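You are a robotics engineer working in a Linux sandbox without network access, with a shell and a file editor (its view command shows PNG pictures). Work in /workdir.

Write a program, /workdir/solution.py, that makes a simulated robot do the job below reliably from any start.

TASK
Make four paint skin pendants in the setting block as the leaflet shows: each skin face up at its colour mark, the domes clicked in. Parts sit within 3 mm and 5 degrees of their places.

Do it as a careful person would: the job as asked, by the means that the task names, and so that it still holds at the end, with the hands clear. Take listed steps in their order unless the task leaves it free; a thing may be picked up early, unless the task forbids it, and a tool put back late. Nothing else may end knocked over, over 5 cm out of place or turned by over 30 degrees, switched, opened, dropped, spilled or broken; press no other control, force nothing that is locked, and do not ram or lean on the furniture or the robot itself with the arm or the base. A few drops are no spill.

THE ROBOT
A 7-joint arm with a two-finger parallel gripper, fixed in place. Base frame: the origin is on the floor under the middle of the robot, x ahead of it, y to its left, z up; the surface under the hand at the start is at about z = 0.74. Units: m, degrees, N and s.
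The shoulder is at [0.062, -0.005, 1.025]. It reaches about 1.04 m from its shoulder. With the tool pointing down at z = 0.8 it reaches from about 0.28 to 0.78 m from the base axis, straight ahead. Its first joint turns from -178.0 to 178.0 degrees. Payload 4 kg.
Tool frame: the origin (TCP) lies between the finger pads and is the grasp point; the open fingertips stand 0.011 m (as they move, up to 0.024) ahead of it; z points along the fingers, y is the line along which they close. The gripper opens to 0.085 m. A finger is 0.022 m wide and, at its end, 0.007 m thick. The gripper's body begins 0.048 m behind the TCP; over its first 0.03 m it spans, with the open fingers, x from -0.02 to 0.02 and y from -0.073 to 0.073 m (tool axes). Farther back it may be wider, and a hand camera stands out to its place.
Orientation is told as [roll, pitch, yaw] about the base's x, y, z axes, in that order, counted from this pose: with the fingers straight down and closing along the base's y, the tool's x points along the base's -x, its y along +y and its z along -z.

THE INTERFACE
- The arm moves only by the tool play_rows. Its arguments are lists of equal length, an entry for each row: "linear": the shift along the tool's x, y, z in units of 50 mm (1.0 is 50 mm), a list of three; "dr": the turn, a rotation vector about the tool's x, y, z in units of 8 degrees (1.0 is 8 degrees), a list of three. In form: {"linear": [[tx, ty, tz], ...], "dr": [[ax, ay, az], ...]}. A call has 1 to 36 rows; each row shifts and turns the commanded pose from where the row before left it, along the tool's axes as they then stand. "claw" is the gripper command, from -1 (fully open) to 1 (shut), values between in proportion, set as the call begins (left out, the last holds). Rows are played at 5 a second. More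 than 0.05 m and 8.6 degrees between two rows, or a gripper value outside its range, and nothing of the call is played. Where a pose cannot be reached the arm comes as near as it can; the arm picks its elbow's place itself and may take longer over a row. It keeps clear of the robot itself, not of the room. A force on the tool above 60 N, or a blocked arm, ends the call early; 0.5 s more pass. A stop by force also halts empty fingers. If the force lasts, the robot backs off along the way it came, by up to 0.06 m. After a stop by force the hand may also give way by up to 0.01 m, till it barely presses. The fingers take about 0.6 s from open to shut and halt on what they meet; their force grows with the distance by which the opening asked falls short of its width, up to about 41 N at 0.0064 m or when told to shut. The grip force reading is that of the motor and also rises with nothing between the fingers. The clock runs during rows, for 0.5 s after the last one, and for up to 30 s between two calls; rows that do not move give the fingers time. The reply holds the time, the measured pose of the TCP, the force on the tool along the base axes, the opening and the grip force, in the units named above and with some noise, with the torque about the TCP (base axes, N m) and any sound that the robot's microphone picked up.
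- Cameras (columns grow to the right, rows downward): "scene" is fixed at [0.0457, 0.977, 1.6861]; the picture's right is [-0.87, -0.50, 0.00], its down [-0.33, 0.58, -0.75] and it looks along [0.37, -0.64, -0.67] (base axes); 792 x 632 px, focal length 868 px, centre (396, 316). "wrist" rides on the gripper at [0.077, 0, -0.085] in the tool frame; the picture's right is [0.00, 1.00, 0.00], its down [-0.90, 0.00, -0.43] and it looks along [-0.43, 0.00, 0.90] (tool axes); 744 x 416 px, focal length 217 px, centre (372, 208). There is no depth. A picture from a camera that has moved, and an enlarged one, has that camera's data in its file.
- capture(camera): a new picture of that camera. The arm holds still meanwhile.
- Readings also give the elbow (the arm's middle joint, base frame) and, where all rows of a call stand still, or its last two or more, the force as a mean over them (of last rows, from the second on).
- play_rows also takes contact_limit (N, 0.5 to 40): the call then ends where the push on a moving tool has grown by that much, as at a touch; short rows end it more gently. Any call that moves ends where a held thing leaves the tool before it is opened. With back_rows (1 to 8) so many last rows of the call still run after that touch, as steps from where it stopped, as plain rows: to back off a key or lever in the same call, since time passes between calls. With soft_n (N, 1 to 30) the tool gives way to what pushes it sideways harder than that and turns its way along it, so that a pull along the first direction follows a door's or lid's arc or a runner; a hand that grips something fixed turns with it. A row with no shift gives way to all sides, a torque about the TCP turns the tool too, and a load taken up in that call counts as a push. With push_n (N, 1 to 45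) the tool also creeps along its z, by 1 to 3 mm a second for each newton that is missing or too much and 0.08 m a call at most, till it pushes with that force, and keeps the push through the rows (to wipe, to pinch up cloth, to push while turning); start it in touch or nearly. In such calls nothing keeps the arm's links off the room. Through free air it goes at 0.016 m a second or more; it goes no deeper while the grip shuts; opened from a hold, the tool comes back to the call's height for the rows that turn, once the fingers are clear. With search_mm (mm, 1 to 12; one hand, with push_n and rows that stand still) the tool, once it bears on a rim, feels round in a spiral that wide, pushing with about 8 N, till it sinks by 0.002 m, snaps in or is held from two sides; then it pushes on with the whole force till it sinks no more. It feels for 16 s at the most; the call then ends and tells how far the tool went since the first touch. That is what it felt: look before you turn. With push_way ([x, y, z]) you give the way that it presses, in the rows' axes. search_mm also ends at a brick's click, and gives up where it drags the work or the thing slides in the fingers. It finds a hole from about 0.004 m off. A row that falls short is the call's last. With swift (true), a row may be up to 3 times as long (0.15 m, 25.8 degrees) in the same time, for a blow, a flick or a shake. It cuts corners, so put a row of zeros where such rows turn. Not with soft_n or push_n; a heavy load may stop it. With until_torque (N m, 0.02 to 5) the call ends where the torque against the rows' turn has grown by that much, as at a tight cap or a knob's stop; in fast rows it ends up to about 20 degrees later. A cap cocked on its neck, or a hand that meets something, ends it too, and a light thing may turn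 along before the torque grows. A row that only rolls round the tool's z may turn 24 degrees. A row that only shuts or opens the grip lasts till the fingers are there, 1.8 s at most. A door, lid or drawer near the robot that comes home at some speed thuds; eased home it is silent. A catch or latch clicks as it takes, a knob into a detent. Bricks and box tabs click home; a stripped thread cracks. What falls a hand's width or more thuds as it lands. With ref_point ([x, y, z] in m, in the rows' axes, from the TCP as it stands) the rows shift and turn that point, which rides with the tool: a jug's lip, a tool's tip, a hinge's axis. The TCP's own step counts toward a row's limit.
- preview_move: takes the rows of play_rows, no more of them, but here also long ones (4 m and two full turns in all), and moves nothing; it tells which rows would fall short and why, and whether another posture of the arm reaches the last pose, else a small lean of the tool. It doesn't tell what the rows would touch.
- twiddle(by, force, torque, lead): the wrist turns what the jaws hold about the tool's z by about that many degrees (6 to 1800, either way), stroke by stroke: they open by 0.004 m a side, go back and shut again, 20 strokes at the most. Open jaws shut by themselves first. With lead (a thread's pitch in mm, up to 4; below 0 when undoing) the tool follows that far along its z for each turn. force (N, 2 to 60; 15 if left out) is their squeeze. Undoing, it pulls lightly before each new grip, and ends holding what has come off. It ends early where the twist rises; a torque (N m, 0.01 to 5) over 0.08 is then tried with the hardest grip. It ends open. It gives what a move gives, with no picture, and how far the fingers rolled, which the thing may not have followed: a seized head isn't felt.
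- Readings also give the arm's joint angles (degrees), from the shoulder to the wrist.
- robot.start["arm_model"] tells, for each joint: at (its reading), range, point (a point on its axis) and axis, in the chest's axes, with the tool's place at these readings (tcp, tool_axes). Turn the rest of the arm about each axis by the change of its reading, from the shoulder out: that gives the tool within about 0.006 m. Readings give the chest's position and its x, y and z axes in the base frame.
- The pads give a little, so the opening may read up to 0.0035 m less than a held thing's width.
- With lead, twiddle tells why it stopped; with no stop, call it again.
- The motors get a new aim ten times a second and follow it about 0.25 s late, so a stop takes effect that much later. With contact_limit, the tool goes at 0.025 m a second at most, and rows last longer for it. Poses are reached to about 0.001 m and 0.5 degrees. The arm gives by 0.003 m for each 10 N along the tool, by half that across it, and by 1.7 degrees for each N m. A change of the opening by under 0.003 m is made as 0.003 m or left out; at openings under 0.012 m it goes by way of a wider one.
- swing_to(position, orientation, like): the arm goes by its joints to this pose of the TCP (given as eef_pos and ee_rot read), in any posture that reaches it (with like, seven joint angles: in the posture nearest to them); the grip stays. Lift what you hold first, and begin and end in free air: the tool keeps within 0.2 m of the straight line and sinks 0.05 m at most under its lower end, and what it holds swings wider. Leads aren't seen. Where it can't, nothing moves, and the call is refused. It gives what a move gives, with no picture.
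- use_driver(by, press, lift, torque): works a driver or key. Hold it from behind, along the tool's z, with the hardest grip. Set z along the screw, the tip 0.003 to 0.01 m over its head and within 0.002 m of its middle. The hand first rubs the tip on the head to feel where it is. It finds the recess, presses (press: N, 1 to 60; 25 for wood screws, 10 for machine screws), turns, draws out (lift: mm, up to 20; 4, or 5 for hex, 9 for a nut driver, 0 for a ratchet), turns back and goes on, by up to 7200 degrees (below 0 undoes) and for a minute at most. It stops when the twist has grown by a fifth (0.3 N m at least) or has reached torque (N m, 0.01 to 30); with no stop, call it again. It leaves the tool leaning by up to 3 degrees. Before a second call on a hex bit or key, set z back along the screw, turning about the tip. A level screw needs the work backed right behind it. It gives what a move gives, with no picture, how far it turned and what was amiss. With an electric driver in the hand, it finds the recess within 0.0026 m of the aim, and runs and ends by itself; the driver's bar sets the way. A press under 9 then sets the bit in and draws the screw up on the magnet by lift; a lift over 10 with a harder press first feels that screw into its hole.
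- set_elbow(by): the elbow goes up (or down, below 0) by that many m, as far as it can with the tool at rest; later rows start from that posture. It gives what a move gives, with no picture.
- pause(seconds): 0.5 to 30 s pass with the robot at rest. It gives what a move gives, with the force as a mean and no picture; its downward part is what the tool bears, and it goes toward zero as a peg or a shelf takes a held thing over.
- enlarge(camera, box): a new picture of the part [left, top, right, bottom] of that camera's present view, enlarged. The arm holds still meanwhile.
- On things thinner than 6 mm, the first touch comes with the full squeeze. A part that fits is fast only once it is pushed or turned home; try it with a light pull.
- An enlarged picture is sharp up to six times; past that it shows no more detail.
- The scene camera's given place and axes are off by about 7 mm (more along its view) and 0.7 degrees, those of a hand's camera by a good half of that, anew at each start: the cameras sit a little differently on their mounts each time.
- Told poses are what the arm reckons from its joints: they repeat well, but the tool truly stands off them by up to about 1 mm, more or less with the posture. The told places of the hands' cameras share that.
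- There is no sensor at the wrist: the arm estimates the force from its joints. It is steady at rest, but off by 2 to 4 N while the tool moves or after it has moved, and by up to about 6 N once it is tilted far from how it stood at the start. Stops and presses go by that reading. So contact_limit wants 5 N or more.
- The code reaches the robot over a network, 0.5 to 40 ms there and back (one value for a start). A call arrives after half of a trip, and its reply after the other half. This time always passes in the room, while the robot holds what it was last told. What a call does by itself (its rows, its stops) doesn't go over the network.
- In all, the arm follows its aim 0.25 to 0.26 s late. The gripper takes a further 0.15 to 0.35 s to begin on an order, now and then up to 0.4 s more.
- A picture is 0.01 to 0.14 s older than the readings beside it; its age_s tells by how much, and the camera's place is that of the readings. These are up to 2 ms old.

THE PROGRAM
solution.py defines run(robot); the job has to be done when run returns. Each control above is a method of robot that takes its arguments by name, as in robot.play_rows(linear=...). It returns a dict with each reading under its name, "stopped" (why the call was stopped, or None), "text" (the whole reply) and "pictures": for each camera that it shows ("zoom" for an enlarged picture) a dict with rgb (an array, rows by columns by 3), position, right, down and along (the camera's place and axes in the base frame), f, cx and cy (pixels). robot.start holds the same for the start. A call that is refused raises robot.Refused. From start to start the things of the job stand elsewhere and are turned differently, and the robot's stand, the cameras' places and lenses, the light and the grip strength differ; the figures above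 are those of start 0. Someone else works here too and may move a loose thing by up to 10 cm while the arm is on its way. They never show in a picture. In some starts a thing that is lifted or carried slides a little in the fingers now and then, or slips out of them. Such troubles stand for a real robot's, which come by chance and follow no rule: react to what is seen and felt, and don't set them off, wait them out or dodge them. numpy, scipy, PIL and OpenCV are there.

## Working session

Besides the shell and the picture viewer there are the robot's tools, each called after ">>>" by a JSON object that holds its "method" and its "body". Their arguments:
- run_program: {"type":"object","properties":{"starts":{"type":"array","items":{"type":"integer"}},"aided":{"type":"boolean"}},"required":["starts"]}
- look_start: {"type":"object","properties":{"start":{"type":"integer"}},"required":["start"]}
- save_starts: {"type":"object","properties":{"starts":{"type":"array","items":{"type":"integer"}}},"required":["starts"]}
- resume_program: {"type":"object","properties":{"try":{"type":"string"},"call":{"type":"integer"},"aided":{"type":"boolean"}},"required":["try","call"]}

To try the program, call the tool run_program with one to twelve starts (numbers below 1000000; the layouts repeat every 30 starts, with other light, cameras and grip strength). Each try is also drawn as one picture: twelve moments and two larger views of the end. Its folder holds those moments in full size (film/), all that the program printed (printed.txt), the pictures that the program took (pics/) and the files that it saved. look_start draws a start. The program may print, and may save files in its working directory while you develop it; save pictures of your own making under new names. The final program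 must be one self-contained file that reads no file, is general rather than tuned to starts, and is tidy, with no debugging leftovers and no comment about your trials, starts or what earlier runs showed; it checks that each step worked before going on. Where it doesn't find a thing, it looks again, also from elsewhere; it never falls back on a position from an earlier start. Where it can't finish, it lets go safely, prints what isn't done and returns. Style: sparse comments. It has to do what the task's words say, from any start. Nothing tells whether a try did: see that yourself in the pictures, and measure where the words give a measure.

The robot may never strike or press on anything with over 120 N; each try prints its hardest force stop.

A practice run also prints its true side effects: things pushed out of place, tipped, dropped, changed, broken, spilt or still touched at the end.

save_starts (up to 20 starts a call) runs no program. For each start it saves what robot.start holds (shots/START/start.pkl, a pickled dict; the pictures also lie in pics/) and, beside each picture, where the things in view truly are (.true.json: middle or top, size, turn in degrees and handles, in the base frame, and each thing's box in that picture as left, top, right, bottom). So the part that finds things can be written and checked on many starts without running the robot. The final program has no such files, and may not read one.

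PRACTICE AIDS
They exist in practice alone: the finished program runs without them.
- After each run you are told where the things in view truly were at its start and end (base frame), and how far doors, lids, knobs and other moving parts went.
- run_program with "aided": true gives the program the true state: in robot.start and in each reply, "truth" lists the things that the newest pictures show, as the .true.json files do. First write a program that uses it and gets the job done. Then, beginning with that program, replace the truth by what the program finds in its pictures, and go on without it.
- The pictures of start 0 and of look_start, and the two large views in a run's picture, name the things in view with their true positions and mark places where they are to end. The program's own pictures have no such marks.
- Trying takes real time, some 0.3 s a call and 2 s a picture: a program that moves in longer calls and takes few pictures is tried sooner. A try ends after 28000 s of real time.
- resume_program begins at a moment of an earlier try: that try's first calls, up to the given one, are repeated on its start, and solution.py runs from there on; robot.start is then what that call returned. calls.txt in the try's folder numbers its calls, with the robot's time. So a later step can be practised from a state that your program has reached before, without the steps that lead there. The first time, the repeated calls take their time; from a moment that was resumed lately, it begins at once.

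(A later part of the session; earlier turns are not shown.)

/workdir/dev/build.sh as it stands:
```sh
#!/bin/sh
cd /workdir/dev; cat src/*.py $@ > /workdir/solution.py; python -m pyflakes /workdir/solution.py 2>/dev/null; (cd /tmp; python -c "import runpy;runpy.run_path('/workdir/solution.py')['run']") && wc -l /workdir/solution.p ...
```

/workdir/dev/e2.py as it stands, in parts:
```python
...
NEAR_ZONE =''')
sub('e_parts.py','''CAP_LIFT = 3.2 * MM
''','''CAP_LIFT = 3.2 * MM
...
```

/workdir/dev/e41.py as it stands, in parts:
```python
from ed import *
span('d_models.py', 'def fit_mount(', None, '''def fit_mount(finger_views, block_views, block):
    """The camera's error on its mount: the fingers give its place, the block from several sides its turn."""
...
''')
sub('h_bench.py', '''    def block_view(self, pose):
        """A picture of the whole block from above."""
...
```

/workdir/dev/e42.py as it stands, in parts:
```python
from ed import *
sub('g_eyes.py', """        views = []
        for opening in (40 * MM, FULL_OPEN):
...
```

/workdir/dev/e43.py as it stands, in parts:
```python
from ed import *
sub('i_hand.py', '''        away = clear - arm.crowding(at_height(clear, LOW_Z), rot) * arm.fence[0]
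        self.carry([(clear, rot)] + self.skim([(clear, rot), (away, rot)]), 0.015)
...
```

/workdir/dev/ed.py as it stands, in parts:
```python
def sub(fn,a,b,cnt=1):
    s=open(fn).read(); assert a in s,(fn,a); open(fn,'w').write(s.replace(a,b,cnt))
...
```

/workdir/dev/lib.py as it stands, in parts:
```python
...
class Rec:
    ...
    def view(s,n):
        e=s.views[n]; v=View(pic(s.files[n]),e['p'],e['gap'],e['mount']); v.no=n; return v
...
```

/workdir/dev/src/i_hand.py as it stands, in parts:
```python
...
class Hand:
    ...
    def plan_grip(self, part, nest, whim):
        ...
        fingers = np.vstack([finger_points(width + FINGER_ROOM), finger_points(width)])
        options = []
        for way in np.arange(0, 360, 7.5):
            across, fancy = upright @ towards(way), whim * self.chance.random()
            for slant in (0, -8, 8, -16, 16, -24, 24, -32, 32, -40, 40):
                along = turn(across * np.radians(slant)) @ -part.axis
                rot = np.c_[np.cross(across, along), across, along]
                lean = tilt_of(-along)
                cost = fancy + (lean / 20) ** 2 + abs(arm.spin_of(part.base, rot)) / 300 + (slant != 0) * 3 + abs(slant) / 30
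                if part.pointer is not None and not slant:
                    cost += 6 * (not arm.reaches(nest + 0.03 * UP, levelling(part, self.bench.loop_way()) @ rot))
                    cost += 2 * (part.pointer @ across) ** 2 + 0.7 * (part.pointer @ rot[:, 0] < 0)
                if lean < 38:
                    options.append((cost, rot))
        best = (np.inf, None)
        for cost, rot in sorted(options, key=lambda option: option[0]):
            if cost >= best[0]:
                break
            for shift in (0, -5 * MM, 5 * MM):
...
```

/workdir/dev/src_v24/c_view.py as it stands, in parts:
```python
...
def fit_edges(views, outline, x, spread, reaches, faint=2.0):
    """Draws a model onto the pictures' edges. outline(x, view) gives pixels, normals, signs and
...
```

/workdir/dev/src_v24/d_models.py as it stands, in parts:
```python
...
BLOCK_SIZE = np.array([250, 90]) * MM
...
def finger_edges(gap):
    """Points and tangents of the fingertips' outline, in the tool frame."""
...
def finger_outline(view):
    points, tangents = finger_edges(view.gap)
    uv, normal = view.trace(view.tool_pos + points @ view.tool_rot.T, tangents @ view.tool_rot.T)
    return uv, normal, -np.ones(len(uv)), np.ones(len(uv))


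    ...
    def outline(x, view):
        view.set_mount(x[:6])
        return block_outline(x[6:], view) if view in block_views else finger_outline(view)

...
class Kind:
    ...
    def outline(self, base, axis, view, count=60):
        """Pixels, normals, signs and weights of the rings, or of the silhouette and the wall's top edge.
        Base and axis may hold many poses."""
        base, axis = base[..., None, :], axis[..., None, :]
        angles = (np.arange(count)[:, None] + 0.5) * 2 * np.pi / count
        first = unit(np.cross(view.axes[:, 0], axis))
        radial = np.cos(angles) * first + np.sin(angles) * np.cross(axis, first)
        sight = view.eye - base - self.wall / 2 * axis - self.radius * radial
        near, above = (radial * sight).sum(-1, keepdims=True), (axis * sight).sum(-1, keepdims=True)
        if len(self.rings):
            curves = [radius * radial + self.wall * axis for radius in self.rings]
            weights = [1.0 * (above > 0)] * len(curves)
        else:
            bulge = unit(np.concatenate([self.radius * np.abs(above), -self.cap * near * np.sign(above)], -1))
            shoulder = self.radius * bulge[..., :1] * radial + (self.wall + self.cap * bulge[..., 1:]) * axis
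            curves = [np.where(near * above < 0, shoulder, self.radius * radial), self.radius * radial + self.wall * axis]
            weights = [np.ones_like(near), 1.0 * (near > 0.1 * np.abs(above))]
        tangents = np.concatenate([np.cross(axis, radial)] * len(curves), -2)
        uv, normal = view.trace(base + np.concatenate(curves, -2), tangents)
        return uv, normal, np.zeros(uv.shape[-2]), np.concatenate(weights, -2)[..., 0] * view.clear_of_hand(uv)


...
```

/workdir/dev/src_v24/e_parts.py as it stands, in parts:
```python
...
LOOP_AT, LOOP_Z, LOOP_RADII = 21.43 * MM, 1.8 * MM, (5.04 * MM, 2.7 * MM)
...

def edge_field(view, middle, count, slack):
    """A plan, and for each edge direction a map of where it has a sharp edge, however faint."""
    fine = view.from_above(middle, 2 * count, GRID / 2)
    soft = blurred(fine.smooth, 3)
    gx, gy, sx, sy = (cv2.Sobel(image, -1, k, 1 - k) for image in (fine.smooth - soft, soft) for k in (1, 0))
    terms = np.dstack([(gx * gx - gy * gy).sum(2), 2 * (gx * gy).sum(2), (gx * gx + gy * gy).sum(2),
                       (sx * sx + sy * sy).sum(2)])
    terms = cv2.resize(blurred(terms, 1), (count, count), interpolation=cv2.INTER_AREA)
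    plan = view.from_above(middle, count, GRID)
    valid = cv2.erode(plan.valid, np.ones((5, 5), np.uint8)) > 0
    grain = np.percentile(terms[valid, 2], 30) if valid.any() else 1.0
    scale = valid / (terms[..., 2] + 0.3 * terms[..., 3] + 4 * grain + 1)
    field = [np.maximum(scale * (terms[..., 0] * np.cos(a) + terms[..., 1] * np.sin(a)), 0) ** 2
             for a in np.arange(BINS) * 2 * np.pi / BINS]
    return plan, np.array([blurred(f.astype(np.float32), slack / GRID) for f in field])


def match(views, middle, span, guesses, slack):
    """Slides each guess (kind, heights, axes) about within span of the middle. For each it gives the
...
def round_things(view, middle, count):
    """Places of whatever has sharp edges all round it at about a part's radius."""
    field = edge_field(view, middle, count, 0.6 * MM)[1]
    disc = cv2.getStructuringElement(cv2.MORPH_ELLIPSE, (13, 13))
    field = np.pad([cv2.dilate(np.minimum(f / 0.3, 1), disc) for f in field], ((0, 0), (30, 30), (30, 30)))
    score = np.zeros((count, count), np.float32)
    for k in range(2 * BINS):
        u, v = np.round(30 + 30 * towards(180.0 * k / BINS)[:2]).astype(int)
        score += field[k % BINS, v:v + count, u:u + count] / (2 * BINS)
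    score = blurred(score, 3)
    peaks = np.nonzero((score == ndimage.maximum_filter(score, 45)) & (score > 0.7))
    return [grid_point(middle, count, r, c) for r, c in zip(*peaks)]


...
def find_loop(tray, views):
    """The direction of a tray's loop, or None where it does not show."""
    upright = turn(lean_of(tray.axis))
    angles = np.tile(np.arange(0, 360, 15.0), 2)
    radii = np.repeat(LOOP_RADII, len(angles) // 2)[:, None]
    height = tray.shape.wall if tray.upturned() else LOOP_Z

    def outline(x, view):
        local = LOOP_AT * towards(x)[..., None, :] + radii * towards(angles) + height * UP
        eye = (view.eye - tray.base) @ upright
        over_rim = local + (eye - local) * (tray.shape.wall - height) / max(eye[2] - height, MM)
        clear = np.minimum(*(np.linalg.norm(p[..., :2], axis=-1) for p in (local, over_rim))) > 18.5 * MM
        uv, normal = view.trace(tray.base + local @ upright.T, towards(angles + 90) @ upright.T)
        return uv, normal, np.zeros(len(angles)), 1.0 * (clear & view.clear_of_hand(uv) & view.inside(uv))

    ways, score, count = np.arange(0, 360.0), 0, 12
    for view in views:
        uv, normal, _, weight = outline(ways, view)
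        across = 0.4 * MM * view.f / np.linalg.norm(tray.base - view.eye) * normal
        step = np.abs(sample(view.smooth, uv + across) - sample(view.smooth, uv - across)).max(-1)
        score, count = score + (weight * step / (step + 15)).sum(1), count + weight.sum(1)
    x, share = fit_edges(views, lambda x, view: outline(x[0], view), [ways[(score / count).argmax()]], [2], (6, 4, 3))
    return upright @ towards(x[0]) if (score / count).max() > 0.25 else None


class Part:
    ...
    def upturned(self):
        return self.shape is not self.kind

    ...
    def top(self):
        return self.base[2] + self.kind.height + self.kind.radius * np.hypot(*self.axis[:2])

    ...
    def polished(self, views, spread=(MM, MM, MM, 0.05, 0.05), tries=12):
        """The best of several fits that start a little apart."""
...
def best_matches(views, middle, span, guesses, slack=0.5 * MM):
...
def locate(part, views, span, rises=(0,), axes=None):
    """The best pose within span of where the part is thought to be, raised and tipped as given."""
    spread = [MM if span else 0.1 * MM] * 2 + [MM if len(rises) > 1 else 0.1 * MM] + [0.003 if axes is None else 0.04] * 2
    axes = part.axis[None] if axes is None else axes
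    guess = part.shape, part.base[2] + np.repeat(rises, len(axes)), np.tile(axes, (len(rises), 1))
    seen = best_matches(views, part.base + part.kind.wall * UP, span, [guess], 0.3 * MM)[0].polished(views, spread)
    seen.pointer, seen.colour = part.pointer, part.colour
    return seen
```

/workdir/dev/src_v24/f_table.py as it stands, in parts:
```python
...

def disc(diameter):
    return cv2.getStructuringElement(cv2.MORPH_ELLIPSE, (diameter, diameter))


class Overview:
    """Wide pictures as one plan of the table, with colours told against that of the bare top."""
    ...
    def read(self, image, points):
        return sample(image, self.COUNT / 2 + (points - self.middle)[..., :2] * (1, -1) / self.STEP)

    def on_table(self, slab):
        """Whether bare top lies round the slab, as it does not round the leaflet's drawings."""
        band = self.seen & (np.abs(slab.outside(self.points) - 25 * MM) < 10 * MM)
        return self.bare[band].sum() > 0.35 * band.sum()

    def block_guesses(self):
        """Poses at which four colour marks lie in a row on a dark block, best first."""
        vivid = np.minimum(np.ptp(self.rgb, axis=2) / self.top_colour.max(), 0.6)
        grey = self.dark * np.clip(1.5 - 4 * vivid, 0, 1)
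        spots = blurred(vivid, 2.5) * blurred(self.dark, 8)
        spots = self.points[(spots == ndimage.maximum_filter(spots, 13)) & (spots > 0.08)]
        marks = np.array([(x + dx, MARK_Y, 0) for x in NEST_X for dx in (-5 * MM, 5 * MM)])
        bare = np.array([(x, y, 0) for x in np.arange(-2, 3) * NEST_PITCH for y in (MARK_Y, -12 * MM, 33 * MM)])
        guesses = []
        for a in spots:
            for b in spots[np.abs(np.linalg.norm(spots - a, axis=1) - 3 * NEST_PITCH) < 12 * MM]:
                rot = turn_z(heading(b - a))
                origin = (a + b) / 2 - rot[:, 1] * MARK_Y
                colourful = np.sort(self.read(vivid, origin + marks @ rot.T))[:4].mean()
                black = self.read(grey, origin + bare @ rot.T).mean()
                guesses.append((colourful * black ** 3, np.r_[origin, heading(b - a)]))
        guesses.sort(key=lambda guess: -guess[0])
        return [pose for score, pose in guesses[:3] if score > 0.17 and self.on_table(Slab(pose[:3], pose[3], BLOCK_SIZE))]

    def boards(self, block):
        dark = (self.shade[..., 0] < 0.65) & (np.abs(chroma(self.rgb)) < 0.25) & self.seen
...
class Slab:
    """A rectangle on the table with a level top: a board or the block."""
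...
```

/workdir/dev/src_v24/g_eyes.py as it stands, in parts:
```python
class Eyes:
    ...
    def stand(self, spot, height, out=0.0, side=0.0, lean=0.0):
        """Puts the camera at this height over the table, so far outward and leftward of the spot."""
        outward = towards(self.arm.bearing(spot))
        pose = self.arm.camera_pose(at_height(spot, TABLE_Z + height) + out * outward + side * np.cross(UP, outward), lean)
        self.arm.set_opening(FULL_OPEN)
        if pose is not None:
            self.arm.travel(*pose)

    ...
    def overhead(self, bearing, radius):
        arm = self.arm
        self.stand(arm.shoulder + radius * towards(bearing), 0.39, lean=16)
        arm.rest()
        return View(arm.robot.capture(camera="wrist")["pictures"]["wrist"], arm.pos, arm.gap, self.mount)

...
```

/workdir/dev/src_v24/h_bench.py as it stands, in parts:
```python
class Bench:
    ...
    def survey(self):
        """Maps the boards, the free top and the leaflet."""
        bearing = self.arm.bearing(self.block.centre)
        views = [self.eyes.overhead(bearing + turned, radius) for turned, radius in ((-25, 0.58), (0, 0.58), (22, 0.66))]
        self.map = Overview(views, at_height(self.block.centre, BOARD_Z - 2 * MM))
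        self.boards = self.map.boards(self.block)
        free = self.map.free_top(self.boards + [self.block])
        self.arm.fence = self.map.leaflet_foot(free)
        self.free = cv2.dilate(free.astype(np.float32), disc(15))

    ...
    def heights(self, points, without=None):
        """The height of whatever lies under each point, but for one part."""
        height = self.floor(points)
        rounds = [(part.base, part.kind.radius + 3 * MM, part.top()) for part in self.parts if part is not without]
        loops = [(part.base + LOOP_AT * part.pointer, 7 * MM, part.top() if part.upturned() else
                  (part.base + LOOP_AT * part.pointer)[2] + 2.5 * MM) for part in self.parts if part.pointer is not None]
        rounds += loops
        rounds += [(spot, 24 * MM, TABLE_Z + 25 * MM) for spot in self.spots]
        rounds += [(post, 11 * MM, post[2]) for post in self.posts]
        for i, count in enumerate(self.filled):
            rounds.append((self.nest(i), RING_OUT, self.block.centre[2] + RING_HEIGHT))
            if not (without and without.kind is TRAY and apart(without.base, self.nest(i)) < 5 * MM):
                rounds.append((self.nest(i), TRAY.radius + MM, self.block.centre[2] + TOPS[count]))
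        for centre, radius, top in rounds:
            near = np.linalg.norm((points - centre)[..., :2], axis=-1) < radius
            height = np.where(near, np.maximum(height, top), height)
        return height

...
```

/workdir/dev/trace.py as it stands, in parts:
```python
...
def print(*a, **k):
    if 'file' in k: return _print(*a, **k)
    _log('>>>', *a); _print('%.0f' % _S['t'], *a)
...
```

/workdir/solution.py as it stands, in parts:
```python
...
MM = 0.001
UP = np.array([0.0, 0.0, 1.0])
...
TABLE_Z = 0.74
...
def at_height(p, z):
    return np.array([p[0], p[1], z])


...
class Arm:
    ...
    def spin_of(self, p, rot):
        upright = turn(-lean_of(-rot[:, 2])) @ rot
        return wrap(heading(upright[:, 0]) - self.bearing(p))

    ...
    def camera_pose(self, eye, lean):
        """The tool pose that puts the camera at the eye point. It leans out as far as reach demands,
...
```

```bash
cd /workdir/dev; cat > e44.py <<'EOF'
from ed import *
sub('d_models.py', '''            curves = [np.where(near * above < 0, shoulder, self.radius * radial), self.radius * radial + self.wall * axis]
''', '''            foot = self.radius * radial
            curves = [np.where(near * above < 0, shoulder, foot), foot + self.wall * axis]
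''')
sub('e_parts.py', '''    spread = [MM if span else 0.1 * MM] * 2 + [MM if len(rises) > 1 else 0.1 * MM] + [0.003 if axes is None else 0.04] * 2
''', '''    slide, rise, tip = MM if span else 0.1 * MM, MM if len(rises) > 1 else 0.1 * MM, 0.003 if axes is None else 0.04
''')
sub('e_parts.py', '''    seen = best_matches(views, part.base + part.kind.wall * UP, span, [guess], 0.3 * MM)[0].polished(views, spread)
''', '''    seen = best_matches(views, part.base + part.kind.wall * UP, span, [guess], 0.3 * MM)[0]
    seen = seen.polished(views, (slide, slide, rise, tip, tip))
''')
sub('e_parts.py', '''    x, share = fit_edges(views, lambda x, view: outline(x[0], view), [ways[(score / count).argmax()]], [2], (6, 4, 3))
''', '''    x = fit_edges(views, lambda x, view: outline(x[0], view), [ways[(score / count).argmax()]], [2], (6, 4, 3))[0]
''')
sub('f_table.py', '''        return [pose for score, pose in guesses[:3] if score > 0.17 and self.on_table(Slab(pose[:3], pose[3], BLOCK_SIZE))]
''', '''        return [pose for score, pose in guesses[:3]
                if score > 0.17 and self.on_table(Slab(pose[:3], pose[3], BLOCK_SIZE))]
''')
sub('g_eyes.py', '''        pose = self.arm.camera_pose(at_height(spot, TABLE_Z + height) + out * outward + side * np.cross(UP, outward), lean)
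''', '''        eye = at_height(spot, TABLE_Z + height) + out * outward + side * np.cross(UP, outward)
        pose = self.arm.camera_pose(eye, lean)
''')
sub('h_bench.py', '''        views = [self.eyes.overhead(bearing + turned, radius) for turned, radius in ((-25, 0.58), (0, 0.58), (22, 0.66))]
''', '''        views = [self.eyes.overhead(bearing + turned, radius)
                 for turned, radius in ((-25, 0.58), (0, 0.58), (22, 0.66))]
''')
sub('h_bench.py', '''        loops = [(part.base + LOOP_AT * part.pointer, 7 * MM, part.top() if part.upturned() else
                  (part.base + LOOP_AT * part.pointer)[2] + 2.5 * MM) for part in self.parts if part.pointer is not None]
        rounds += loops
''', '''        loops = [(part, part.base + LOOP_AT * part.pointer) for part in self.parts if part.pointer is not None]
        rounds += [(loop, 7 * MM, part.top() if part.upturned() else loop[2] + 2.5 * MM) for part, loop in loops]
''')
sub('i_hand.py', '''                cost = fancy + (lean / 20) ** 2 + abs(arm.spin_of(part.base, rot)) / 300 + (slant != 0) * 3 + abs(slant) / 30
''', '''                cost = fancy + (lean / 20) ** 2 + abs(arm.spin_of(part.base, rot)) / 300
                cost += 3 * (slant != 0) + abs(slant) / 30
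''')
s=open('c_view.py').read(); open('c_view.py','w').write('\n\n'+s.lstrip('\n'))
EOF
cd src; PYTHONPATH=.. python ../e44.py; cd ..; ./build.sh;  awk 'length>120{print FILENAME": "FNR": "length}' src/*.py; python - <<'EOF'
import re,ast,collections
src=open('/workdir/solution.py').read(); L=src.split('\n')
for i,l in enumerate(L):
    if re.match(r'(def|class) ',l) and not (L[i-1]=='' and L[i-2]=='' and L[i-3]!=''): print('blank',i+1,l)
    if l=='' and i>2 and L[i-1]=='' and L[i-2]=='': print('3 blanks',i+1)
T=ast.parse(src)
loads=collections.Counter(n.id for n in ast.walk(T) if isinstance(n,ast.Name) and isinstance(n.ctx,ast.Load))
attrs=collections.Counter(n.attr for n in ast.walk(T) if isinstance(n,ast.Attribute) and isinstance(n.ctx,ast.Load))
for n in T.body:
    if isinstance(n,ast.Assign):
        for t in ast.walk(n.targets[0]):
            if isinstance(t,ast.Name) and not loads[t.id]: print('unused const',t.id)
for n in ast.walk(T):
    if isinstance(n,ast.FunctionDef):
        if not loads[n.name] and not attrs[n.name] and n.name not in('run','__init__'): print('unused def',n.name)
        st={m.id for m in ast.walk(n) if isinstance(m,ast.Name) and isinstance(m.ctx,ast.Store)}|{a.arg for a in n.args.args}
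        ld={m.id for m in ast.walk(n) if isinstance(m,ast.Name) and isinstance(m.ctx,ast.Load)}
        if st-ld-{'_','self'}: print('unused local',n.name,st-ld-{'_'})
    if isinstance(n,ast.Attribute) and isinstance(n.ctx,ast.Store) and not attrs[n.attr]: print('unused attr',n.attr)
import builtins
defs={n.name for n in ast.walk(T) if isinstance(n,(ast.FunctionDef,ast.ClassDef))}|{n.id for n in ast.walk(T) if isinstance(n,ast.Name) and isinstance(n.ctx,ast.Store)}|{a.arg for a in ast.walk(T) if isinstance(a,ast.arg)}|set(dir(builtins))|{'np','cv2','copy','ndimage','Rotation','error','trouble','lost'}
print('undefined',set(loads)-defs)
EOF
grep -n "truth\|open(\|#" ../solution.py
```

```text
1601 /workdir/solution.py
unused local rough_mount {'tangents'}
undefined set()
862:        # A skin's plain outline also fits much of a dome.
```

```bash
cd /workdir/dev; cat > e45.py <<'EOF'
from ed import *
sub('d_models.py', '''    points, tangents = finger_edges(view.gap)
    normal = finger_outline(view)[1]
''', '''    points, normal = finger_edges(view.gap)[0], finger_outline(view)[1]
''')
sub('e_parts.py', '''    disc = cv2.getStructuringElement(cv2.MORPH_ELLIPSE, (13, 13))
    field = np.pad([cv2.dilate(np.minimum(f / 0.3, 1), disc) for f in field], ((0, 0), (30, 30), (30, 30)))
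''', '''    field = np.pad([cv2.dilate(np.minimum(f / 0.3, 1), disc(13)) for f in field], ((0, 0), (30, 30), (30, 30)))
''')
D='''def disc(diameter):
    return cv2.getStructuringElement(cv2.MORPH_ELLIPSE, (diameter, diameter))


'''
sub('f_table.py', D, '')
sub('e_parts.py', 'def edge_field(', D+'def edge_field(')
EOF
cd src; PYTHONPATH=.. python ../e45.py; cd ..; ./build.sh; cp -r src src_v25; md5sum ../solution.py
```

```text
1599 /workdir/solution.py
93b543892019830da8a196540915b409  ../solution.py
```

>>> {"method": "run_program", "body": {"starts": [192,193,194,195,196,197,198,199,200,201,202,203]}}

```text
start 192: the program ran to its end; ended at 885 s after 736 calls; force stops 0; side effects: none; picture: runs/035_start192/film.png
truly, at the start (base frame, m): setting block middle [0.618, 0.153, 0.753], turned -128.0 degrees; pendant tray middle [0.604, 0.396, 0.754], turned 30.0 degrees; pink paint skin disc middle [0.688, -0.039, 0.76], turned -93.0 degrees; pendant tray middle [0.586, 0.47, 0.754], turned 91.0 degrees; blue paint skin disc middle [0.62, -0.097, 0.76], turned -93.0 degrees; pendant tray middle [0.72, 0.333, 0.754], turned 150.0 degrees; orange paint skin disc middle [0.685, -0.101, 0.76], turned -93.0 degrees; pendant tray middle [0.707, 0.47, 0.754], turned 179.0 degrees; green paint skin disc middle [0.624, -0.036, 0.76], turned -93.0 degrees; clear dome middle [0.575, -0.127, 0.753], turned 167.0 degrees; clear dome middle [0.614, -0.221, 0.755], turned -93.0 degrees; clear dome middle [0.733, -0.113, 0.753], turned -84.0 degrees; clear dome middle [0.721, -0.234, 0.755], turned 57.0 degrees; paint skin board middle [0.654, -0.127, 0.749], turned -93.0 degrees
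truly, at the end (base frame, m): setting block middle [0.618, 0.153, 0.753], turned -128.0 degrees; pendant tray middle [0.646, 0.169, 0.769], turned -128.0 degrees; pendant tray middle [0.611, 0.123, 0.769], turned -128.0 degrees; pendant tray middle [0.682, 0.214, 0.769], turned -128.0 degrees; pendant tray middle [0.576, 0.077, 0.769], turned -128.0 degrees; clear dome middle [0.678, 0.217, 0.776], turned 137.0 degrees; clear dome middle [0.608, 0.125, 0.776], turned -108.0 degrees; clear dome middle [0.643, 0.171, 0.776], turned -112.0 degrees; clear dome middle [0.572, 0.079, 0.776], turned -175.0 degrees; paint skin board middle [0.654, -0.127, 0.749], turned -93.0 degrees; pendant tray board middle [0.659, 0.398, 0.744], turned -89.0 degrees; pendant leaflet middle [0.923, 0.184, 0.873], turned -103.0 degrees
Pendant 1, tray: a tray is no longer where it was.

start 193: the program ran to its end; ended at 2046 s after 1618 calls; force stops 0; side effects: none; picture: runs/035_start193/film.png
truly, at the start (base frame, m): setting block middle [0.514, 0.227, 0.753], turned -176.0 degrees; pendant tray middle [0.482, 0.411, 0.751], turned 55.0 degrees; pink paint skin disc middle [0.587, 0.007, 0.76], turned -90.0 degrees; pendant tray middle [0.597, 0.532, 0.754], turned -172.0 degrees; blue paint skin disc middle [0.522, -0.055, 0.76], turned -90.0 degrees; pendant tray middle [0.622, 0.455, 0.754], turned -151.0 degrees; orange paint skin disc middle [0.587, -0.055, 0.76], turned -90.0 degrees; pendant tray middle [0.501, 0.489, 0.754], turned -162.0 degrees; green paint skin disc middle [0.522, 0.007, 0.76], turned -90.0 degrees; clear dome middle [0.515, -0.134, 0.755], turned 43.0 degrees; clear dome middle [0.508, -0.2, 0.755], turned -64.0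 degrees; clear dome middle [0.587, -0.118, 0.755], turned -90.0 degrees; clear dome middle [0.591, -0.212, 0.754], turned 68.0 degrees; paint skin board middle [0.557, -0.083, 0.749], turned -90.0 degrees; pair of blue shorts middle [0.833, -0.233, 0.773], its own corners (two of the hem, then the upper outer ends) [[0.879, -0.244, 0.741], [0.87, -0.114, 0.741], [0.766, -0.115, 0.746], [0.74, -0.263, 0.742]], the middle of its top edge [0.813, -0.158, 0.741], 18% lying open
truly, at the end (base frame, m): setting block middle [0.514, 0.227, 0.753], turned -176.0 degrees; pendant tray middle [0.603, 0.221, 0.769], turned -175.0 degrees; pink paint skin disc middle [0.587, 0.007, 0.76], turned -90.0 degrees; pendant tray middle [0.429, 0.208, 0.769], turned -176.0 degrees; pendant tray middle [0.545, 0.218, 0.769], turned -176.0 degrees; pendant tray middle [0.487, 0.214, 0.769], turned -176.0 degrees; clear dome middle [0.545, 0.222, 0.776], turned 152.0 degrees; clear dome middle [0.486, 0.218, 0.776], turned 53.0 degrees; clear dome middle [0.429, 0.212, 0.776], turned 20.0 degrees; clear dome middle [0.591, -0.212, 0.754], turned 68.0 degrees; pendant tray board middle [0.564, 0.439, 0.744], turned -88.0 degrees; pendant leaflet middle [0.777, 0.184, 0.873], turned -90.0 degrees; paint skin board middle [0.557, -0.083, 0.749], turned -90.0 degrees
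Pendant 4, tray: a tray is no longer where it was.
Pendant 1, skin: no skin is to be found.
Pendant 1, skin: no skin is to be found.
Pendant 1, skin: no skin is to be found.
Not done: pendant 1 lacks skin, dome, click, last look

start 194: the program ran to its end; ended at 845 s after 732 calls; force stops 0; side effects: none; picture: runs/035_start194/film.png
truly, at the start (base frame, m): setting block middle [0.657, 0.194, 0.753], turned 66.0 degrees; pendant tray middle [0.535, 0.397, 0.754], turned 154.0 degrees; pink paint skin disc middle [0.637, 0.007, 0.76], turned -90.0 degrees; pendant tray middle [0.631, 0.55, 0.753], turned 163.0 degrees; blue paint skin disc middle [0.572, -0.055, 0.76], turned -90.0 degrees; pendant tray middle [0.656, 0.414, 0.754], turned -174.0 degrees; orange paint skin disc middle [0.637, -0.055, 0.76], turned -90.0 degrees; pendant tray middle [0.682, 0.476, 0.752], turned 177.0 degrees; green paint skin disc middle [0.572, 0.007, 0.76], turned -90.0 degrees; clear dome middle [0.572, -0.118, 0.755], turned -90.0 degrees; clear dome middle [0.558, -0.176, 0.755], turned 180.0 degrees; clear dome middle [0.686, -0.154, 0.753], turned -11.0 degrees; clear dome middle [0.637, -0.179, 0.755], turned -90.0 degrees; pendant tray board middle [0.603, 0.453, 0.744], turned -94.0 degrees
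truly, at the end (base frame, m): setting block middle [0.657, 0.194, 0.753], turned 66.0 degrees; pendant tray middle [0.611, 0.12, 0.769], turned 66.0 degrees; pendant tray middle [0.682, 0.279, 0.769], turned 67.0 degrees; pendant tray middle [0.635, 0.173, 0.769], turned 66.0 degrees; orange paint skin disc middle [0.664, 0.224, 0.768], turned -102.0 degrees; pendant tray middle [0.659, 0.226, 0.769], turned 66.0 degrees; clear dome middle [0.615, 0.118, 0.776], turned -100.0 degrees; clear dome middle [0.686, 0.278, 0.776], turned 178.0 degrees; clear dome middle [0.639, 0.171, 0.776], turned -53.0 degrees; clear dome middle [0.663, 0.224, 0.776], turned -100.0 degrees; paint skin board middle [0.607, -0.083, 0.749], turned -90.0 degrees; pendant leaflet middle [0.901, 0.166, 0.873], turned -84.0 degrees; pendant tray board middle [0.603, 0.453, 0.744], turned -94.0 degrees

start 195: the program ran to its end; ended at 848 s after 734 calls; force stops 0; side effects: none; picture: runs/035_start195/film.png
truly, at the start (base frame, m): setting block middle [0.51, 0.2, 0.753], turned -80.0 degrees; pendant tray middle [0.551, 0.412, 0.754], turned -124.0 degrees; pink paint skin disc middle [0.585, 0.017, 0.76], turned -91.0 degrees; pendant tray middle [0.535, 0.492, 0.754], turned -173.0 degrees; blue paint skin disc middle [0.519, -0.044, 0.76], turned -91.0 degrees; pendant tray middle [0.638, 0.411, 0.75], turned -164.0 degrees; orange paint skin disc middle [0.584, -0.045, 0.76], turned -91.0 degrees; pendant tray middle [0.61, 0.508, 0.754], turned -115.0 degrees; green paint skin disc middle [0.52, 0.018, 0.76], turned -91.0 degrees; clear dome middle [0.498, -0.114, 0.755], turned -84.0 degrees; clear dome middle [0.485, -0.167, 0.755], turned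 -15.0 degrees; clear dome middle [0.609, -0.107, 0.755], turned 72.0 degrees; clear dome middle [0.608, -0.204, 0.753], turned -116.0 degrees; paint skin board middle [0.554, -0.072, 0.749], turned -91.0 degrees
truly, at the end (base frame, m): setting block middle [0.51, 0.2, 0.753], turned -80.0 degrees; pendant tray middle [0.509, 0.288, 0.769], turned -80.0 degrees; pendant tray middle [0.529, 0.174, 0.769], turned -80.0 degrees; pendant tray middle [0.518, 0.231, 0.769], turned -80.0 degrees; pendant tray middle [0.539, 0.117, 0.769], turned -80.0 degrees; green paint skin disc middle [0.536, 0.116, 0.768], turned -82.0 degrees; clear dome middle [0.504, 0.288, 0.776], turned -59.0 degrees; clear dome middle [0.524, 0.173, 0.776], turned 18.0 degrees; clear dome middle [0.514, 0.231, 0.776], turned 89.0 degrees; clear dome middle [0.535, 0.116, 0.776], turned -10.0 degrees; paint skin board middle [0.554, -0.072, 0.749], turned -91.0 degrees; pendant tray board middle [0.552, 0.461, 0.744], turned -86.0 degrees; pendant leaflet middle [0.838, 0.203, 0.873], turned -79.0 degrees
Pendant 4, tray: a tray is no longer where it was.

start 196: the program ran to its end; ended at 853 s after 728 calls; force stops 0; side effects: none; picture: runs/035_start196/film.png
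truly, at the start (base frame, m): setting block middle [0.562, 0.254, 0.753], turned -44.0 degrees; pendant tray middle [0.688, 0.506, 0.751], turned 50.0 degrees; pink paint skin disc middle [0.621, 0.051, 0.76], turned -86.0 degrees; pendant tray middle [0.583, 0.428, 0.754], turned 133.0 degrees; blue paint skin disc middle [0.56, -0.015, 0.76], turned -86.0 degrees; pendant tray middle [0.658, 0.431, 0.754], turned -87.0 degrees; orange paint skin disc middle [0.625, -0.011, 0.76], turned -86.0 degrees; pendant tray middle [0.656, 0.58, 0.754], turned -62.0 degrees; green paint skin disc middle [0.556, 0.047, 0.76], turned -86.0 degrees; clear dome middle [0.533, -0.09, 0.755], turned 62.0 degrees; clear dome middle [0.569, -0.139, 0.755], turned -86.0 degrees; clear dome middle [0.579, -0.057, 0.755], turned -177.0 degrees; clear dome middle [0.671, -0.166, 0.753], turned 152.0 degrees; paint skin board middle [0.597, -0.041, 0.749], turned -86.0 degrees
truly, at the end (base frame, m): setting block middle [0.562, 0.254, 0.753], turned -44.0 degrees; pendant tray middle [0.593, 0.244, 0.769], turned -43.0 degrees; pendant tray middle [0.509, 0.324, 0.769], turned -44.0 degrees; pendant tray middle [0.551, 0.284, 0.769], turned -44.0 degrees; pendant tray middle [0.635, 0.204, 0.769], turned -44.0 degrees; clear dome middle [0.548, 0.281, 0.776], turned 116.0 degrees; clear dome middle [0.59, 0.241, 0.776], turned -25.0 degrees; clear dome middle [0.506, 0.321, 0.776], turned -123.0 degrees; clear dome middle [0.632, 0.201, 0.776], turned 162.0 degrees; paint skin board middle [0.597, -0.041, 0.749], turned -86.0 degrees; pendant tray board middle [0.607, 0.497, 0.744], turned -90.0 degrees; pendant leaflet middle [0.863, 0.193, 0.873], turned -82.0 degrees

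start 197: the program ran to its end; ended at 896 s after 763 calls; force stops 0; side effects: none; picture: runs/035_start197/film.png
truly, at the start (base frame, m): setting block middle [0.58, 0.167, 0.753], turned 147.0 degrees; pendant tray middle [0.595, 0.374, 0.754], turned -14.0 degrees; pink paint skin disc middle [0.637, 0.007, 0.76], turned -90.0 degrees; pendant tray middle [0.584, 0.537, 0.754], turned 122.0 degrees; blue paint skin disc middle [0.572, -0.055, 0.76], turned -90.0 degrees; pendant tray middle [0.626, 0.433, 0.754], turned 93.0 degrees; orange paint skin disc middle [0.637, -0.055, 0.76], turned -90.0 degrees; pendant tray middle [0.654, 0.497, 0.754], turned 116.0 degrees; green paint skin disc middle [0.572, 0.007, 0.76], turned -90.0 degrees; clear dome middle [0.617, -0.146, 0.755], turned -2.0 degrees; clear dome middle [0.544, -0.171, 0.755], turned 44.0 degrees; clear dome middle [0.673, -0.105, 0.755], turned 121.0 degrees; clear dome middle [0.672, -0.213, 0.753], turned 22.0 degrees; paint skin board middle [0.607, -0.083, 0.749], turned -90.0 degrees
truly, at the end (base frame, m): setting block middle [0.581, 0.167, 0.753], turned 147.0 degrees; pendant tray middle [0.647, 0.109, 0.769], turned 146.0 degrees; pendant tray middle [0.502, 0.205, 0.769], turned 147.0 degrees; pendant tray middle [0.599, 0.141, 0.769], turned 146.0 degrees; pendant tray middle [0.551, 0.173, 0.769], turned 147.0 degrees; green paint skin disc middle [0.506, 0.208, 0.768], turned -33.0 degrees; clear dome middle [0.602, 0.144, 0.776], turned 69.0 degrees; clear dome middle [0.553, 0.177, 0.776], turned 124.0 degrees; clear dome middle [0.65, 0.112, 0.776], turned 115.0 degrees; clear dome middle [0.504, 0.208, 0.776], turned 50.0 degrees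; paint skin board middle [0.607, -0.083, 0.749], turned -90.0 degrees; pendant tray board middle [0.606, 0.457, 0.744], turned -95.0 degrees; pendant leaflet middle [0.87, 0.224, 0.873], turned -86.0 degrees
Pendant 1, dome: a dome slipped from the fingers.

start 198: the program ran to its end; ended at 795 s after 679 calls; force stops 0; side effects: none; picture: runs/035_start198/film.png
truly, at the start (base frame, m): setting block middle [0.644, 0.104, 0.753], turned -21.0 degrees; pendant tray middle [0.582, 0.324, 0.75], turned -149.0 degrees; pink paint skin disc middle [0.68, -0.043, 0.76], turned -89.0 degrees; pendant tray middle [0.615, 0.449, 0.754], turned -51.0 degrees; blue paint skin disc middle [0.617, -0.107, 0.76], turned -89.0 degrees; pendant tray middle [0.7, 0.388, 0.754], turned 117.0 degrees; orange paint skin disc middle [0.682, -0.105, 0.76], turned -89.0 degrees; pendant tray middle [0.728, 0.489, 0.754], turned 170.0 degrees; green paint skin disc middle [0.615, -0.045, 0.76], turned -89.0 degrees; clear dome middle [0.588, -0.171, 0.755], turned -64.0 degrees; clear dome middle [0.62, -0.231, 0.755], turned -89.0 degrees; clear dome middle [0.654, -0.162, 0.755], turned -140.0 degrees; clear dome middle [0.698, -0.22, 0.755], turned 165.0 degrees
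truly, at the end (base frame, m): setting block middle [0.644, 0.104, 0.753], turned -21.0 degrees; pendant tray middle [0.569, 0.148, 0.769], turned -21.0 degrees; pendant tray middle [0.677, 0.106, 0.769], turned -21.0 degrees; pendant tray middle [0.623, 0.127, 0.769], turned -20.0 degrees; pendant tray middle [0.731, 0.085, 0.769], turned -20.0 degrees; clear dome middle [0.567, 0.144, 0.776], turned 20.0 degrees; clear dome middle [0.73, 0.081, 0.776], turned 2.0 degrees; clear dome middle [0.621, 0.123, 0.776], turned -56.0 degrees; clear dome middle [0.676, 0.102, 0.776], turned -111.0 degrees; paint skin board middle [0.652, -0.134, 0.749], turned -89.0 degrees; pendant leaflet middle [0.908, 0.226, 0.873], turned -86.0 degrees; pendant tray board middle [0.667, 0.414, 0.744], turned -101.0 degrees

start 199: the program ran to its end; ended at 851 s after 721 calls; force stops 0; side effects: none; picture: runs/035_start199/film.png
truly, at the start (base frame, m): setting block middle [0.604, 0.12, 0.753], turned -176.0 degrees; pendant tray middle [0.621, 0.438, 0.754], turned -90.0 degrees; pink paint skin disc middle [0.687, -0.043, 0.76], turned -90.0 degrees; pendant tray middle [0.71, 0.503, 0.751], turned 55.0 degrees; blue paint skin disc middle [0.622, -0.105, 0.76], turned -90.0 degrees; pendant tray middle [0.728, 0.364, 0.754], turned 3.0 degrees; orange paint skin disc middle [0.687, -0.105, 0.76], turned -90.0 degrees; pendant tray middle [0.588, 0.309, 0.753], turned -49.0 degrees; green paint skin disc middle [0.622, -0.043, 0.76], turned -90.0 degrees; clear dome middle [0.632, -0.162, 0.755], turned -36.0 degrees; clear dome middle [0.579, -0.251, 0.753], turned -92.0 degrees; clear dome middle [0.738, -0.19, 0.752], turned -49.0 degrees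; clear dome middle [0.687, -0.229, 0.755], turned -90.0 degrees
truly, at the end (base frame, m): setting block middle [0.604, 0.12, 0.753], turned -176.0 degrees; pendant tray middle [0.577, 0.105, 0.769], turned -176.0 degrees; pendant tray middle [0.519, 0.101, 0.769], turned -176.0 degrees; pendant tray middle [0.635, 0.109, 0.769], turned -176.0 degrees; pendant tray middle [0.693, 0.114, 0.769], turned -176.0 degrees; green paint skin disc middle [0.52, 0.106, 0.768], turned 12.0 degrees; clear dome middle [0.693, 0.118, 0.776], turned 74.0 degrees; clear dome middle [0.519, 0.106, 0.776], turned 16.0 degrees; clear dome middle [0.635, 0.113, 0.776], turned 135.0 degrees; clear dome middle [0.577, 0.109, 0.776], turned -10.0 degrees; paint skin board middle [0.657, -0.133, 0.749], turned -90.0 degrees; pendant tray board middle [0.654, 0.394, 0.744], turned -84.0 degrees; pendant leaflet middle [0.899, 0.17, 0.873], turned -101.0 degrees
Pendant 4, tray: a tray is no longer where it was.

start 200: the program ran to its end; ended at 860 s after 726 calls; force stops 0; side effects: none; picture: runs/035_start200/film.png
truly, at the start (base frame, m): setting block middle [0.553, 0.189, 0.753], turned 172.0 degrees; pendant tray middle [0.528, 0.337, 0.754], turned -121.0 degrees; pink paint skin disc middle [0.571, -0.038, 0.76], turned -82.0 degrees; pendant tray middle [0.62, 0.308, 0.752], turned -107.0 degrees; blue paint skin disc middle [0.515, -0.108, 0.76], turned -82.0 degrees; pendant tray middle [0.508, 0.495, 0.753], turned -138.0 degrees; orange paint skin disc middle [0.579, -0.1, 0.76], turned -82.0 degrees; pendant tray middle [0.529, 0.402, 0.754], turned 76.0 degrees; green paint skin disc middle [0.507, -0.047, 0.76], turned -82.0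 degrees; clear dome middle [0.489, -0.165, 0.755], turned 97.0 degrees; clear dome middle [0.491, -0.242, 0.754], turned -90.0 degrees; clear dome middle [0.629, -0.1, 0.752], turned -74.0 degrees; clear dome middle [0.64, -0.19, 0.753], turned -163.0 degrees; paint skin board middle [0.553, -0.132, 0.749], turned -82.0 degrees; pendant leaflet middle [0.818, 0.139, 0.873], turned -90.0 degrees
truly, at the end (base frame, m): setting block middle [0.554, 0.189, 0.753], turned 172.0 degrees; pendant tray middle [0.581, 0.172, 0.769], turned 171.0 degrees; pendant tray middle [0.639, 0.164, 0.769], turned 171.0 degrees; pendant tray middle [0.466, 0.189, 0.769], turned 171.0 degrees; pendant tray middle [0.524, 0.181, 0.769], turned 171.0 degrees; green paint skin disc middle [0.467, 0.193, 0.768], turned 6.0 degrees; clear dome middle [0.581, 0.177, 0.776], turned -159.0 degrees; clear dome middle [0.466, 0.193, 0.776], turned 92.0 degrees; clear dome middle [0.64, 0.168, 0.776], turned 100.0 degrees; clear dome middle [0.524, 0.185, 0.776], turned 16.0 degrees; pendant tray board middle [0.558, 0.386, 0.744], turned -104.0 degrees; pendant leaflet middle [0.818, 0.139, 0.873], turned -90.0 degrees; paint skin board middle [0.553, -0.132, 0.749], turned -82.0 degrees

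start 201: the program ran to its end; ended at 800 s after 707 calls; force stops 0; side effects: none; picture: runs/035_start201/film.png
truly, at the start (base frame, m): setting block middle [0.631, 0.154, 0.753], turned -169.0 degrees; pendant tray middle [0.637, 0.316, 0.754], turned 167.0 degrees; pink paint skin disc middle [0.687, -0.043, 0.76], turned -90.0 degrees; pendant tray middle [0.601, 0.396, 0.754], turned -92.0 degrees; blue paint skin disc middle [0.622, -0.105, 0.76], turned -90.0 degrees; pendant tray middle [0.638, 0.461, 0.752], turned -154.0 degrees; orange paint skin disc middle [0.687, -0.105, 0.76], turned -90.0 degrees; pendant tray middle [0.698, 0.294, 0.754], turned 146.0 degrees; green paint skin disc middle [0.622, -0.043, 0.76], turned -90.0 degrees; clear dome middle [0.591, -0.17, 0.755], turned -163.0 degrees; clear dome middle [0.578, -0.247, 0.753], turned -19.0 degrees; clear dome middle [0.674, -0.155, 0.755], turned -68.0 degrees; clear dome middle [0.68, -0.253, 0.755], turned 53.0 degrees; paint skin board middle [0.657, -0.133, 0.749], turned -90.0 degrees
truly, at the end (base frame, m): setting block middle [0.632, 0.154, 0.753], turned -169.0 degrees; pendant tray middle [0.663, 0.148, 0.769], turned -170.0 degrees; pendant tray middle [0.606, 0.137, 0.769], turned -170.0 degrees; pendant tray middle [0.548, 0.126, 0.769], turned -168.0 degrees; pendant tray middle [0.72, 0.159, 0.769], turned -170.0 degrees; clear dome middle [0.663, 0.152, 0.776], turned -47.0 degrees; clear dome middle [0.606, 0.142, 0.776], turned 98.0 degrees; clear dome middle [0.72, 0.163, 0.776], turned 49.0 degrees; clear dome middle [0.547, 0.13, 0.776], turned -112.0 degrees; pendant tray board middle [0.638, 0.361, 0.744], turned -92.0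 degrees; paint skin board middle [0.657, -0.133, 0.749], turned -90.0 degrees; pendant leaflet middle [0.928, 0.136, 0.873], turned -75.0 degrees
Pendant 4, dome: the dome does not go in.

start 202: the program ran to its end; ended at 822 s after 708 calls; force stops 0; side effects: none; picture: runs/035_start202/film.png
truly, at the start (base frame, m): setting block middle [0.649, 0.144, 0.753], turned -173.0 degrees; pendant tray middle [0.59, 0.477, 0.754], turned -61.0 degrees; pink paint skin disc middle [0.686, -0.046, 0.76], turned -92.0 degrees; pendant tray middle [0.667, 0.426, 0.754], turned -3.0 degrees; blue paint skin disc middle [0.62, -0.106, 0.76], turned -92.0 degrees; pendant tray middle [0.69, 0.352, 0.754], turned -90.0 degrees; orange paint skin disc middle [0.685, -0.108, 0.76], turned -92.0 degrees; pendant tray middle [0.708, 0.496, 0.752], turned -112.0 degrees; green paint skin disc middle [0.621, -0.044, 0.76], turned -92.0 degrees; clear dome middle [0.614, -0.157, 0.755], turned -4.0 degrees; clear dome middle [0.574, -0.253, 0.754], turned -78.0 degrees; clear dome middle [0.722, -0.161, 0.755], turned -26.0 degrees; clear dome middle [0.681, -0.232, 0.755], turned -92.0 degrees; paint skin board middle [0.654, -0.135, 0.749], turned -92.0 degrees
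truly, at the end (base frame, m): setting block middle [0.649, 0.144, 0.753], turned -173.0 degrees; pendant tray middle [0.623, 0.128, 0.769], turned -173.0 degrees; pendant tray middle [0.68, 0.135, 0.769], turned -173.0 degrees; pendant tray middle [0.737, 0.143, 0.769], turned -173.0 degrees; pendant tray middle [0.565, 0.12, 0.769], turned -173.0 degrees; green paint skin disc middle [0.565, 0.125, 0.768], turned 13.0 degrees; clear dome middle [0.68, 0.14, 0.776], turned 108.0 degrees; clear dome middle [0.564, 0.125, 0.776], turned 38.0 degrees; clear dome middle [0.737, 0.147, 0.776], turned 86.0 degrees; clear dome middle [0.622, 0.132, 0.776], turned 28.0 degrees; paint skin board middle [0.654, -0.135, 0.749], turned -92.0 degrees; pendant tray board middle [0.657, 0.397, 0.744], turned -90.0 degrees; pendant leaflet middle [0.919, 0.191, 0.873], turned -85.0 degrees
Pendant 1, tray: a tray is no longer where it was.

start 203: the program ran to its end; ended at 860 s after 717 calls; force stops 0; side effects: none; picture: runs/035_start203/film.png
truly, at the start (base frame, m): setting block middle [0.61, 0.233, 0.753], turned -167.0 degrees; pendant tray middle [0.628, 0.395, 0.754], turned -78.0 degrees; pink paint skin disc middle [0.68, 0.01, 0.76], turned -88.0 degrees; pendant tray middle [0.651, 0.54, 0.754], turned -65.0 degrees; blue paint skin disc middle [0.618, -0.054, 0.76], turned -88.0 degrees; pendant tray middle [0.719, 0.426, 0.754], turned -110.0 degrees; orange paint skin disc middle [0.683, -0.052, 0.76], turned -88.0 degrees; pendant tray middle [0.608, 0.451, 0.754], turned 21.0 degrees; green paint skin disc middle [0.615, 0.008, 0.76], turned -88.0 degrees; clear dome middle [0.578, -0.119, 0.753], turned -78.0 degrees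; clear dome middle [0.577, -0.189, 0.752], turned 170.0 degrees; clear dome middle [0.685, -0.115, 0.755], turned -88.0 degrees; clear dome middle [0.661, -0.21, 0.754], turned 115.0 degrees; paint skin board middle [0.654, -0.081, 0.749], turned -88.0 degrees
truly, at the end (base frame, m): setting block middle [0.61, 0.233, 0.753], turned -167.0 degrees; pendant tray middle [0.699, 0.241, 0.769], turned -167.0 degrees; pendant tray middle [0.529, 0.201, 0.769], turned -168.0 degrees; pendant tray middle [0.643, 0.227, 0.769], turned -167.0 degrees; pendant tray middle [0.586, 0.214, 0.769], turned -168.0 degrees; clear dome middle [0.642, 0.232, 0.776], turned 35.0 degrees; clear dome middle [0.585, 0.219, 0.776], turned -79.0 degrees; clear dome middle [0.698, 0.245, 0.776], turned 23.0 degrees; clear dome middle [0.528, 0.206, 0.776], turned -130.0 degrees; pendant tray board middle [0.655, 0.447, 0.744], turned -78.0 degrees; paint skin board middle [0.654, -0.081, 0.749], turned -88.0 degrees; pendant leaflet middle [0.942, 0.174, 0.873], turned -92.0 degrees
```

```bash
cd /workdir; ls runs | tail -15; cat runs/035_start193/printed.txt; ls runs/035_start193/pics | head -60; wc -l dev/src/*.py
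```

```text
034_start129
034_start130
034_start131
035_start192
035_start193
035_start194
035_start195
035_start196
035_start197
035_start198
035_start199
035_start200
035_start201
035_start202
035_start203
Pendant 4, tray: a tray is no longer where it was.
Pendant 1, skin: no skin is to be found.
Pendant 1, skin: no skin is to be found.
Pendant 1, skin: no skin is to be found.
Not done: pendant 1 lacks skin, dome, click, last look
000_scene.json
000_scene.png
000_wrist.json
000_wrist.png
006_wrist.json
006_wrist.png
010_wrist.json
010_wrist.png
014_wrist.json
014_wrist.png
017_wrist.json
017_wrist.png
021_wrist.json
021_wrist.png
025_wrist.json
025_wrist.png
028_zoom.json
028_zoom.png
033_zoom.json
033_zoom.png
036_zoom.json
036_zoom.png
040_zoom.json
040_zoom.png
043_zoom.json
043_zoom.png
047_zoom.json
047_zoom.png
050_wrist.json
050_wrist.png
054_wrist.json
054_wrist.png
057_wrist.json
057_wrist.png
061_zoom.json
061_zoom.png
064_zoom.json
064_zoom.png
068_zoom.json
068_zoom.png
071_zoom.json
071_zoom.png
075_zoom.json
075_zoom.png
078_zoom.json
078_zoom.png
082_zoom.json
082_zoom.png
085_zoom.json
085_zoom.png
089_zoom.json
089_zoom.png
092_zoom.json
092_zoom.png
096_zoom.json
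096_zoom.png
099_zoom.json
099_zoom.png
1001_zoom.json
1001_zoom.png
  101 dev/src/a_head.py
  145 dev/src/b_arm.py
  114 dev/src/c_view.py
  114 dev/src/d_models.py
  203 dev/src/e_parts.py
  110 dev/src/f_table.py
   75 dev/src/g_eyes.py
  233 dev/src/h_bench.py
  241 dev/src/i_hand.py
  263 dev/src/j_job.py
 1599 total
```

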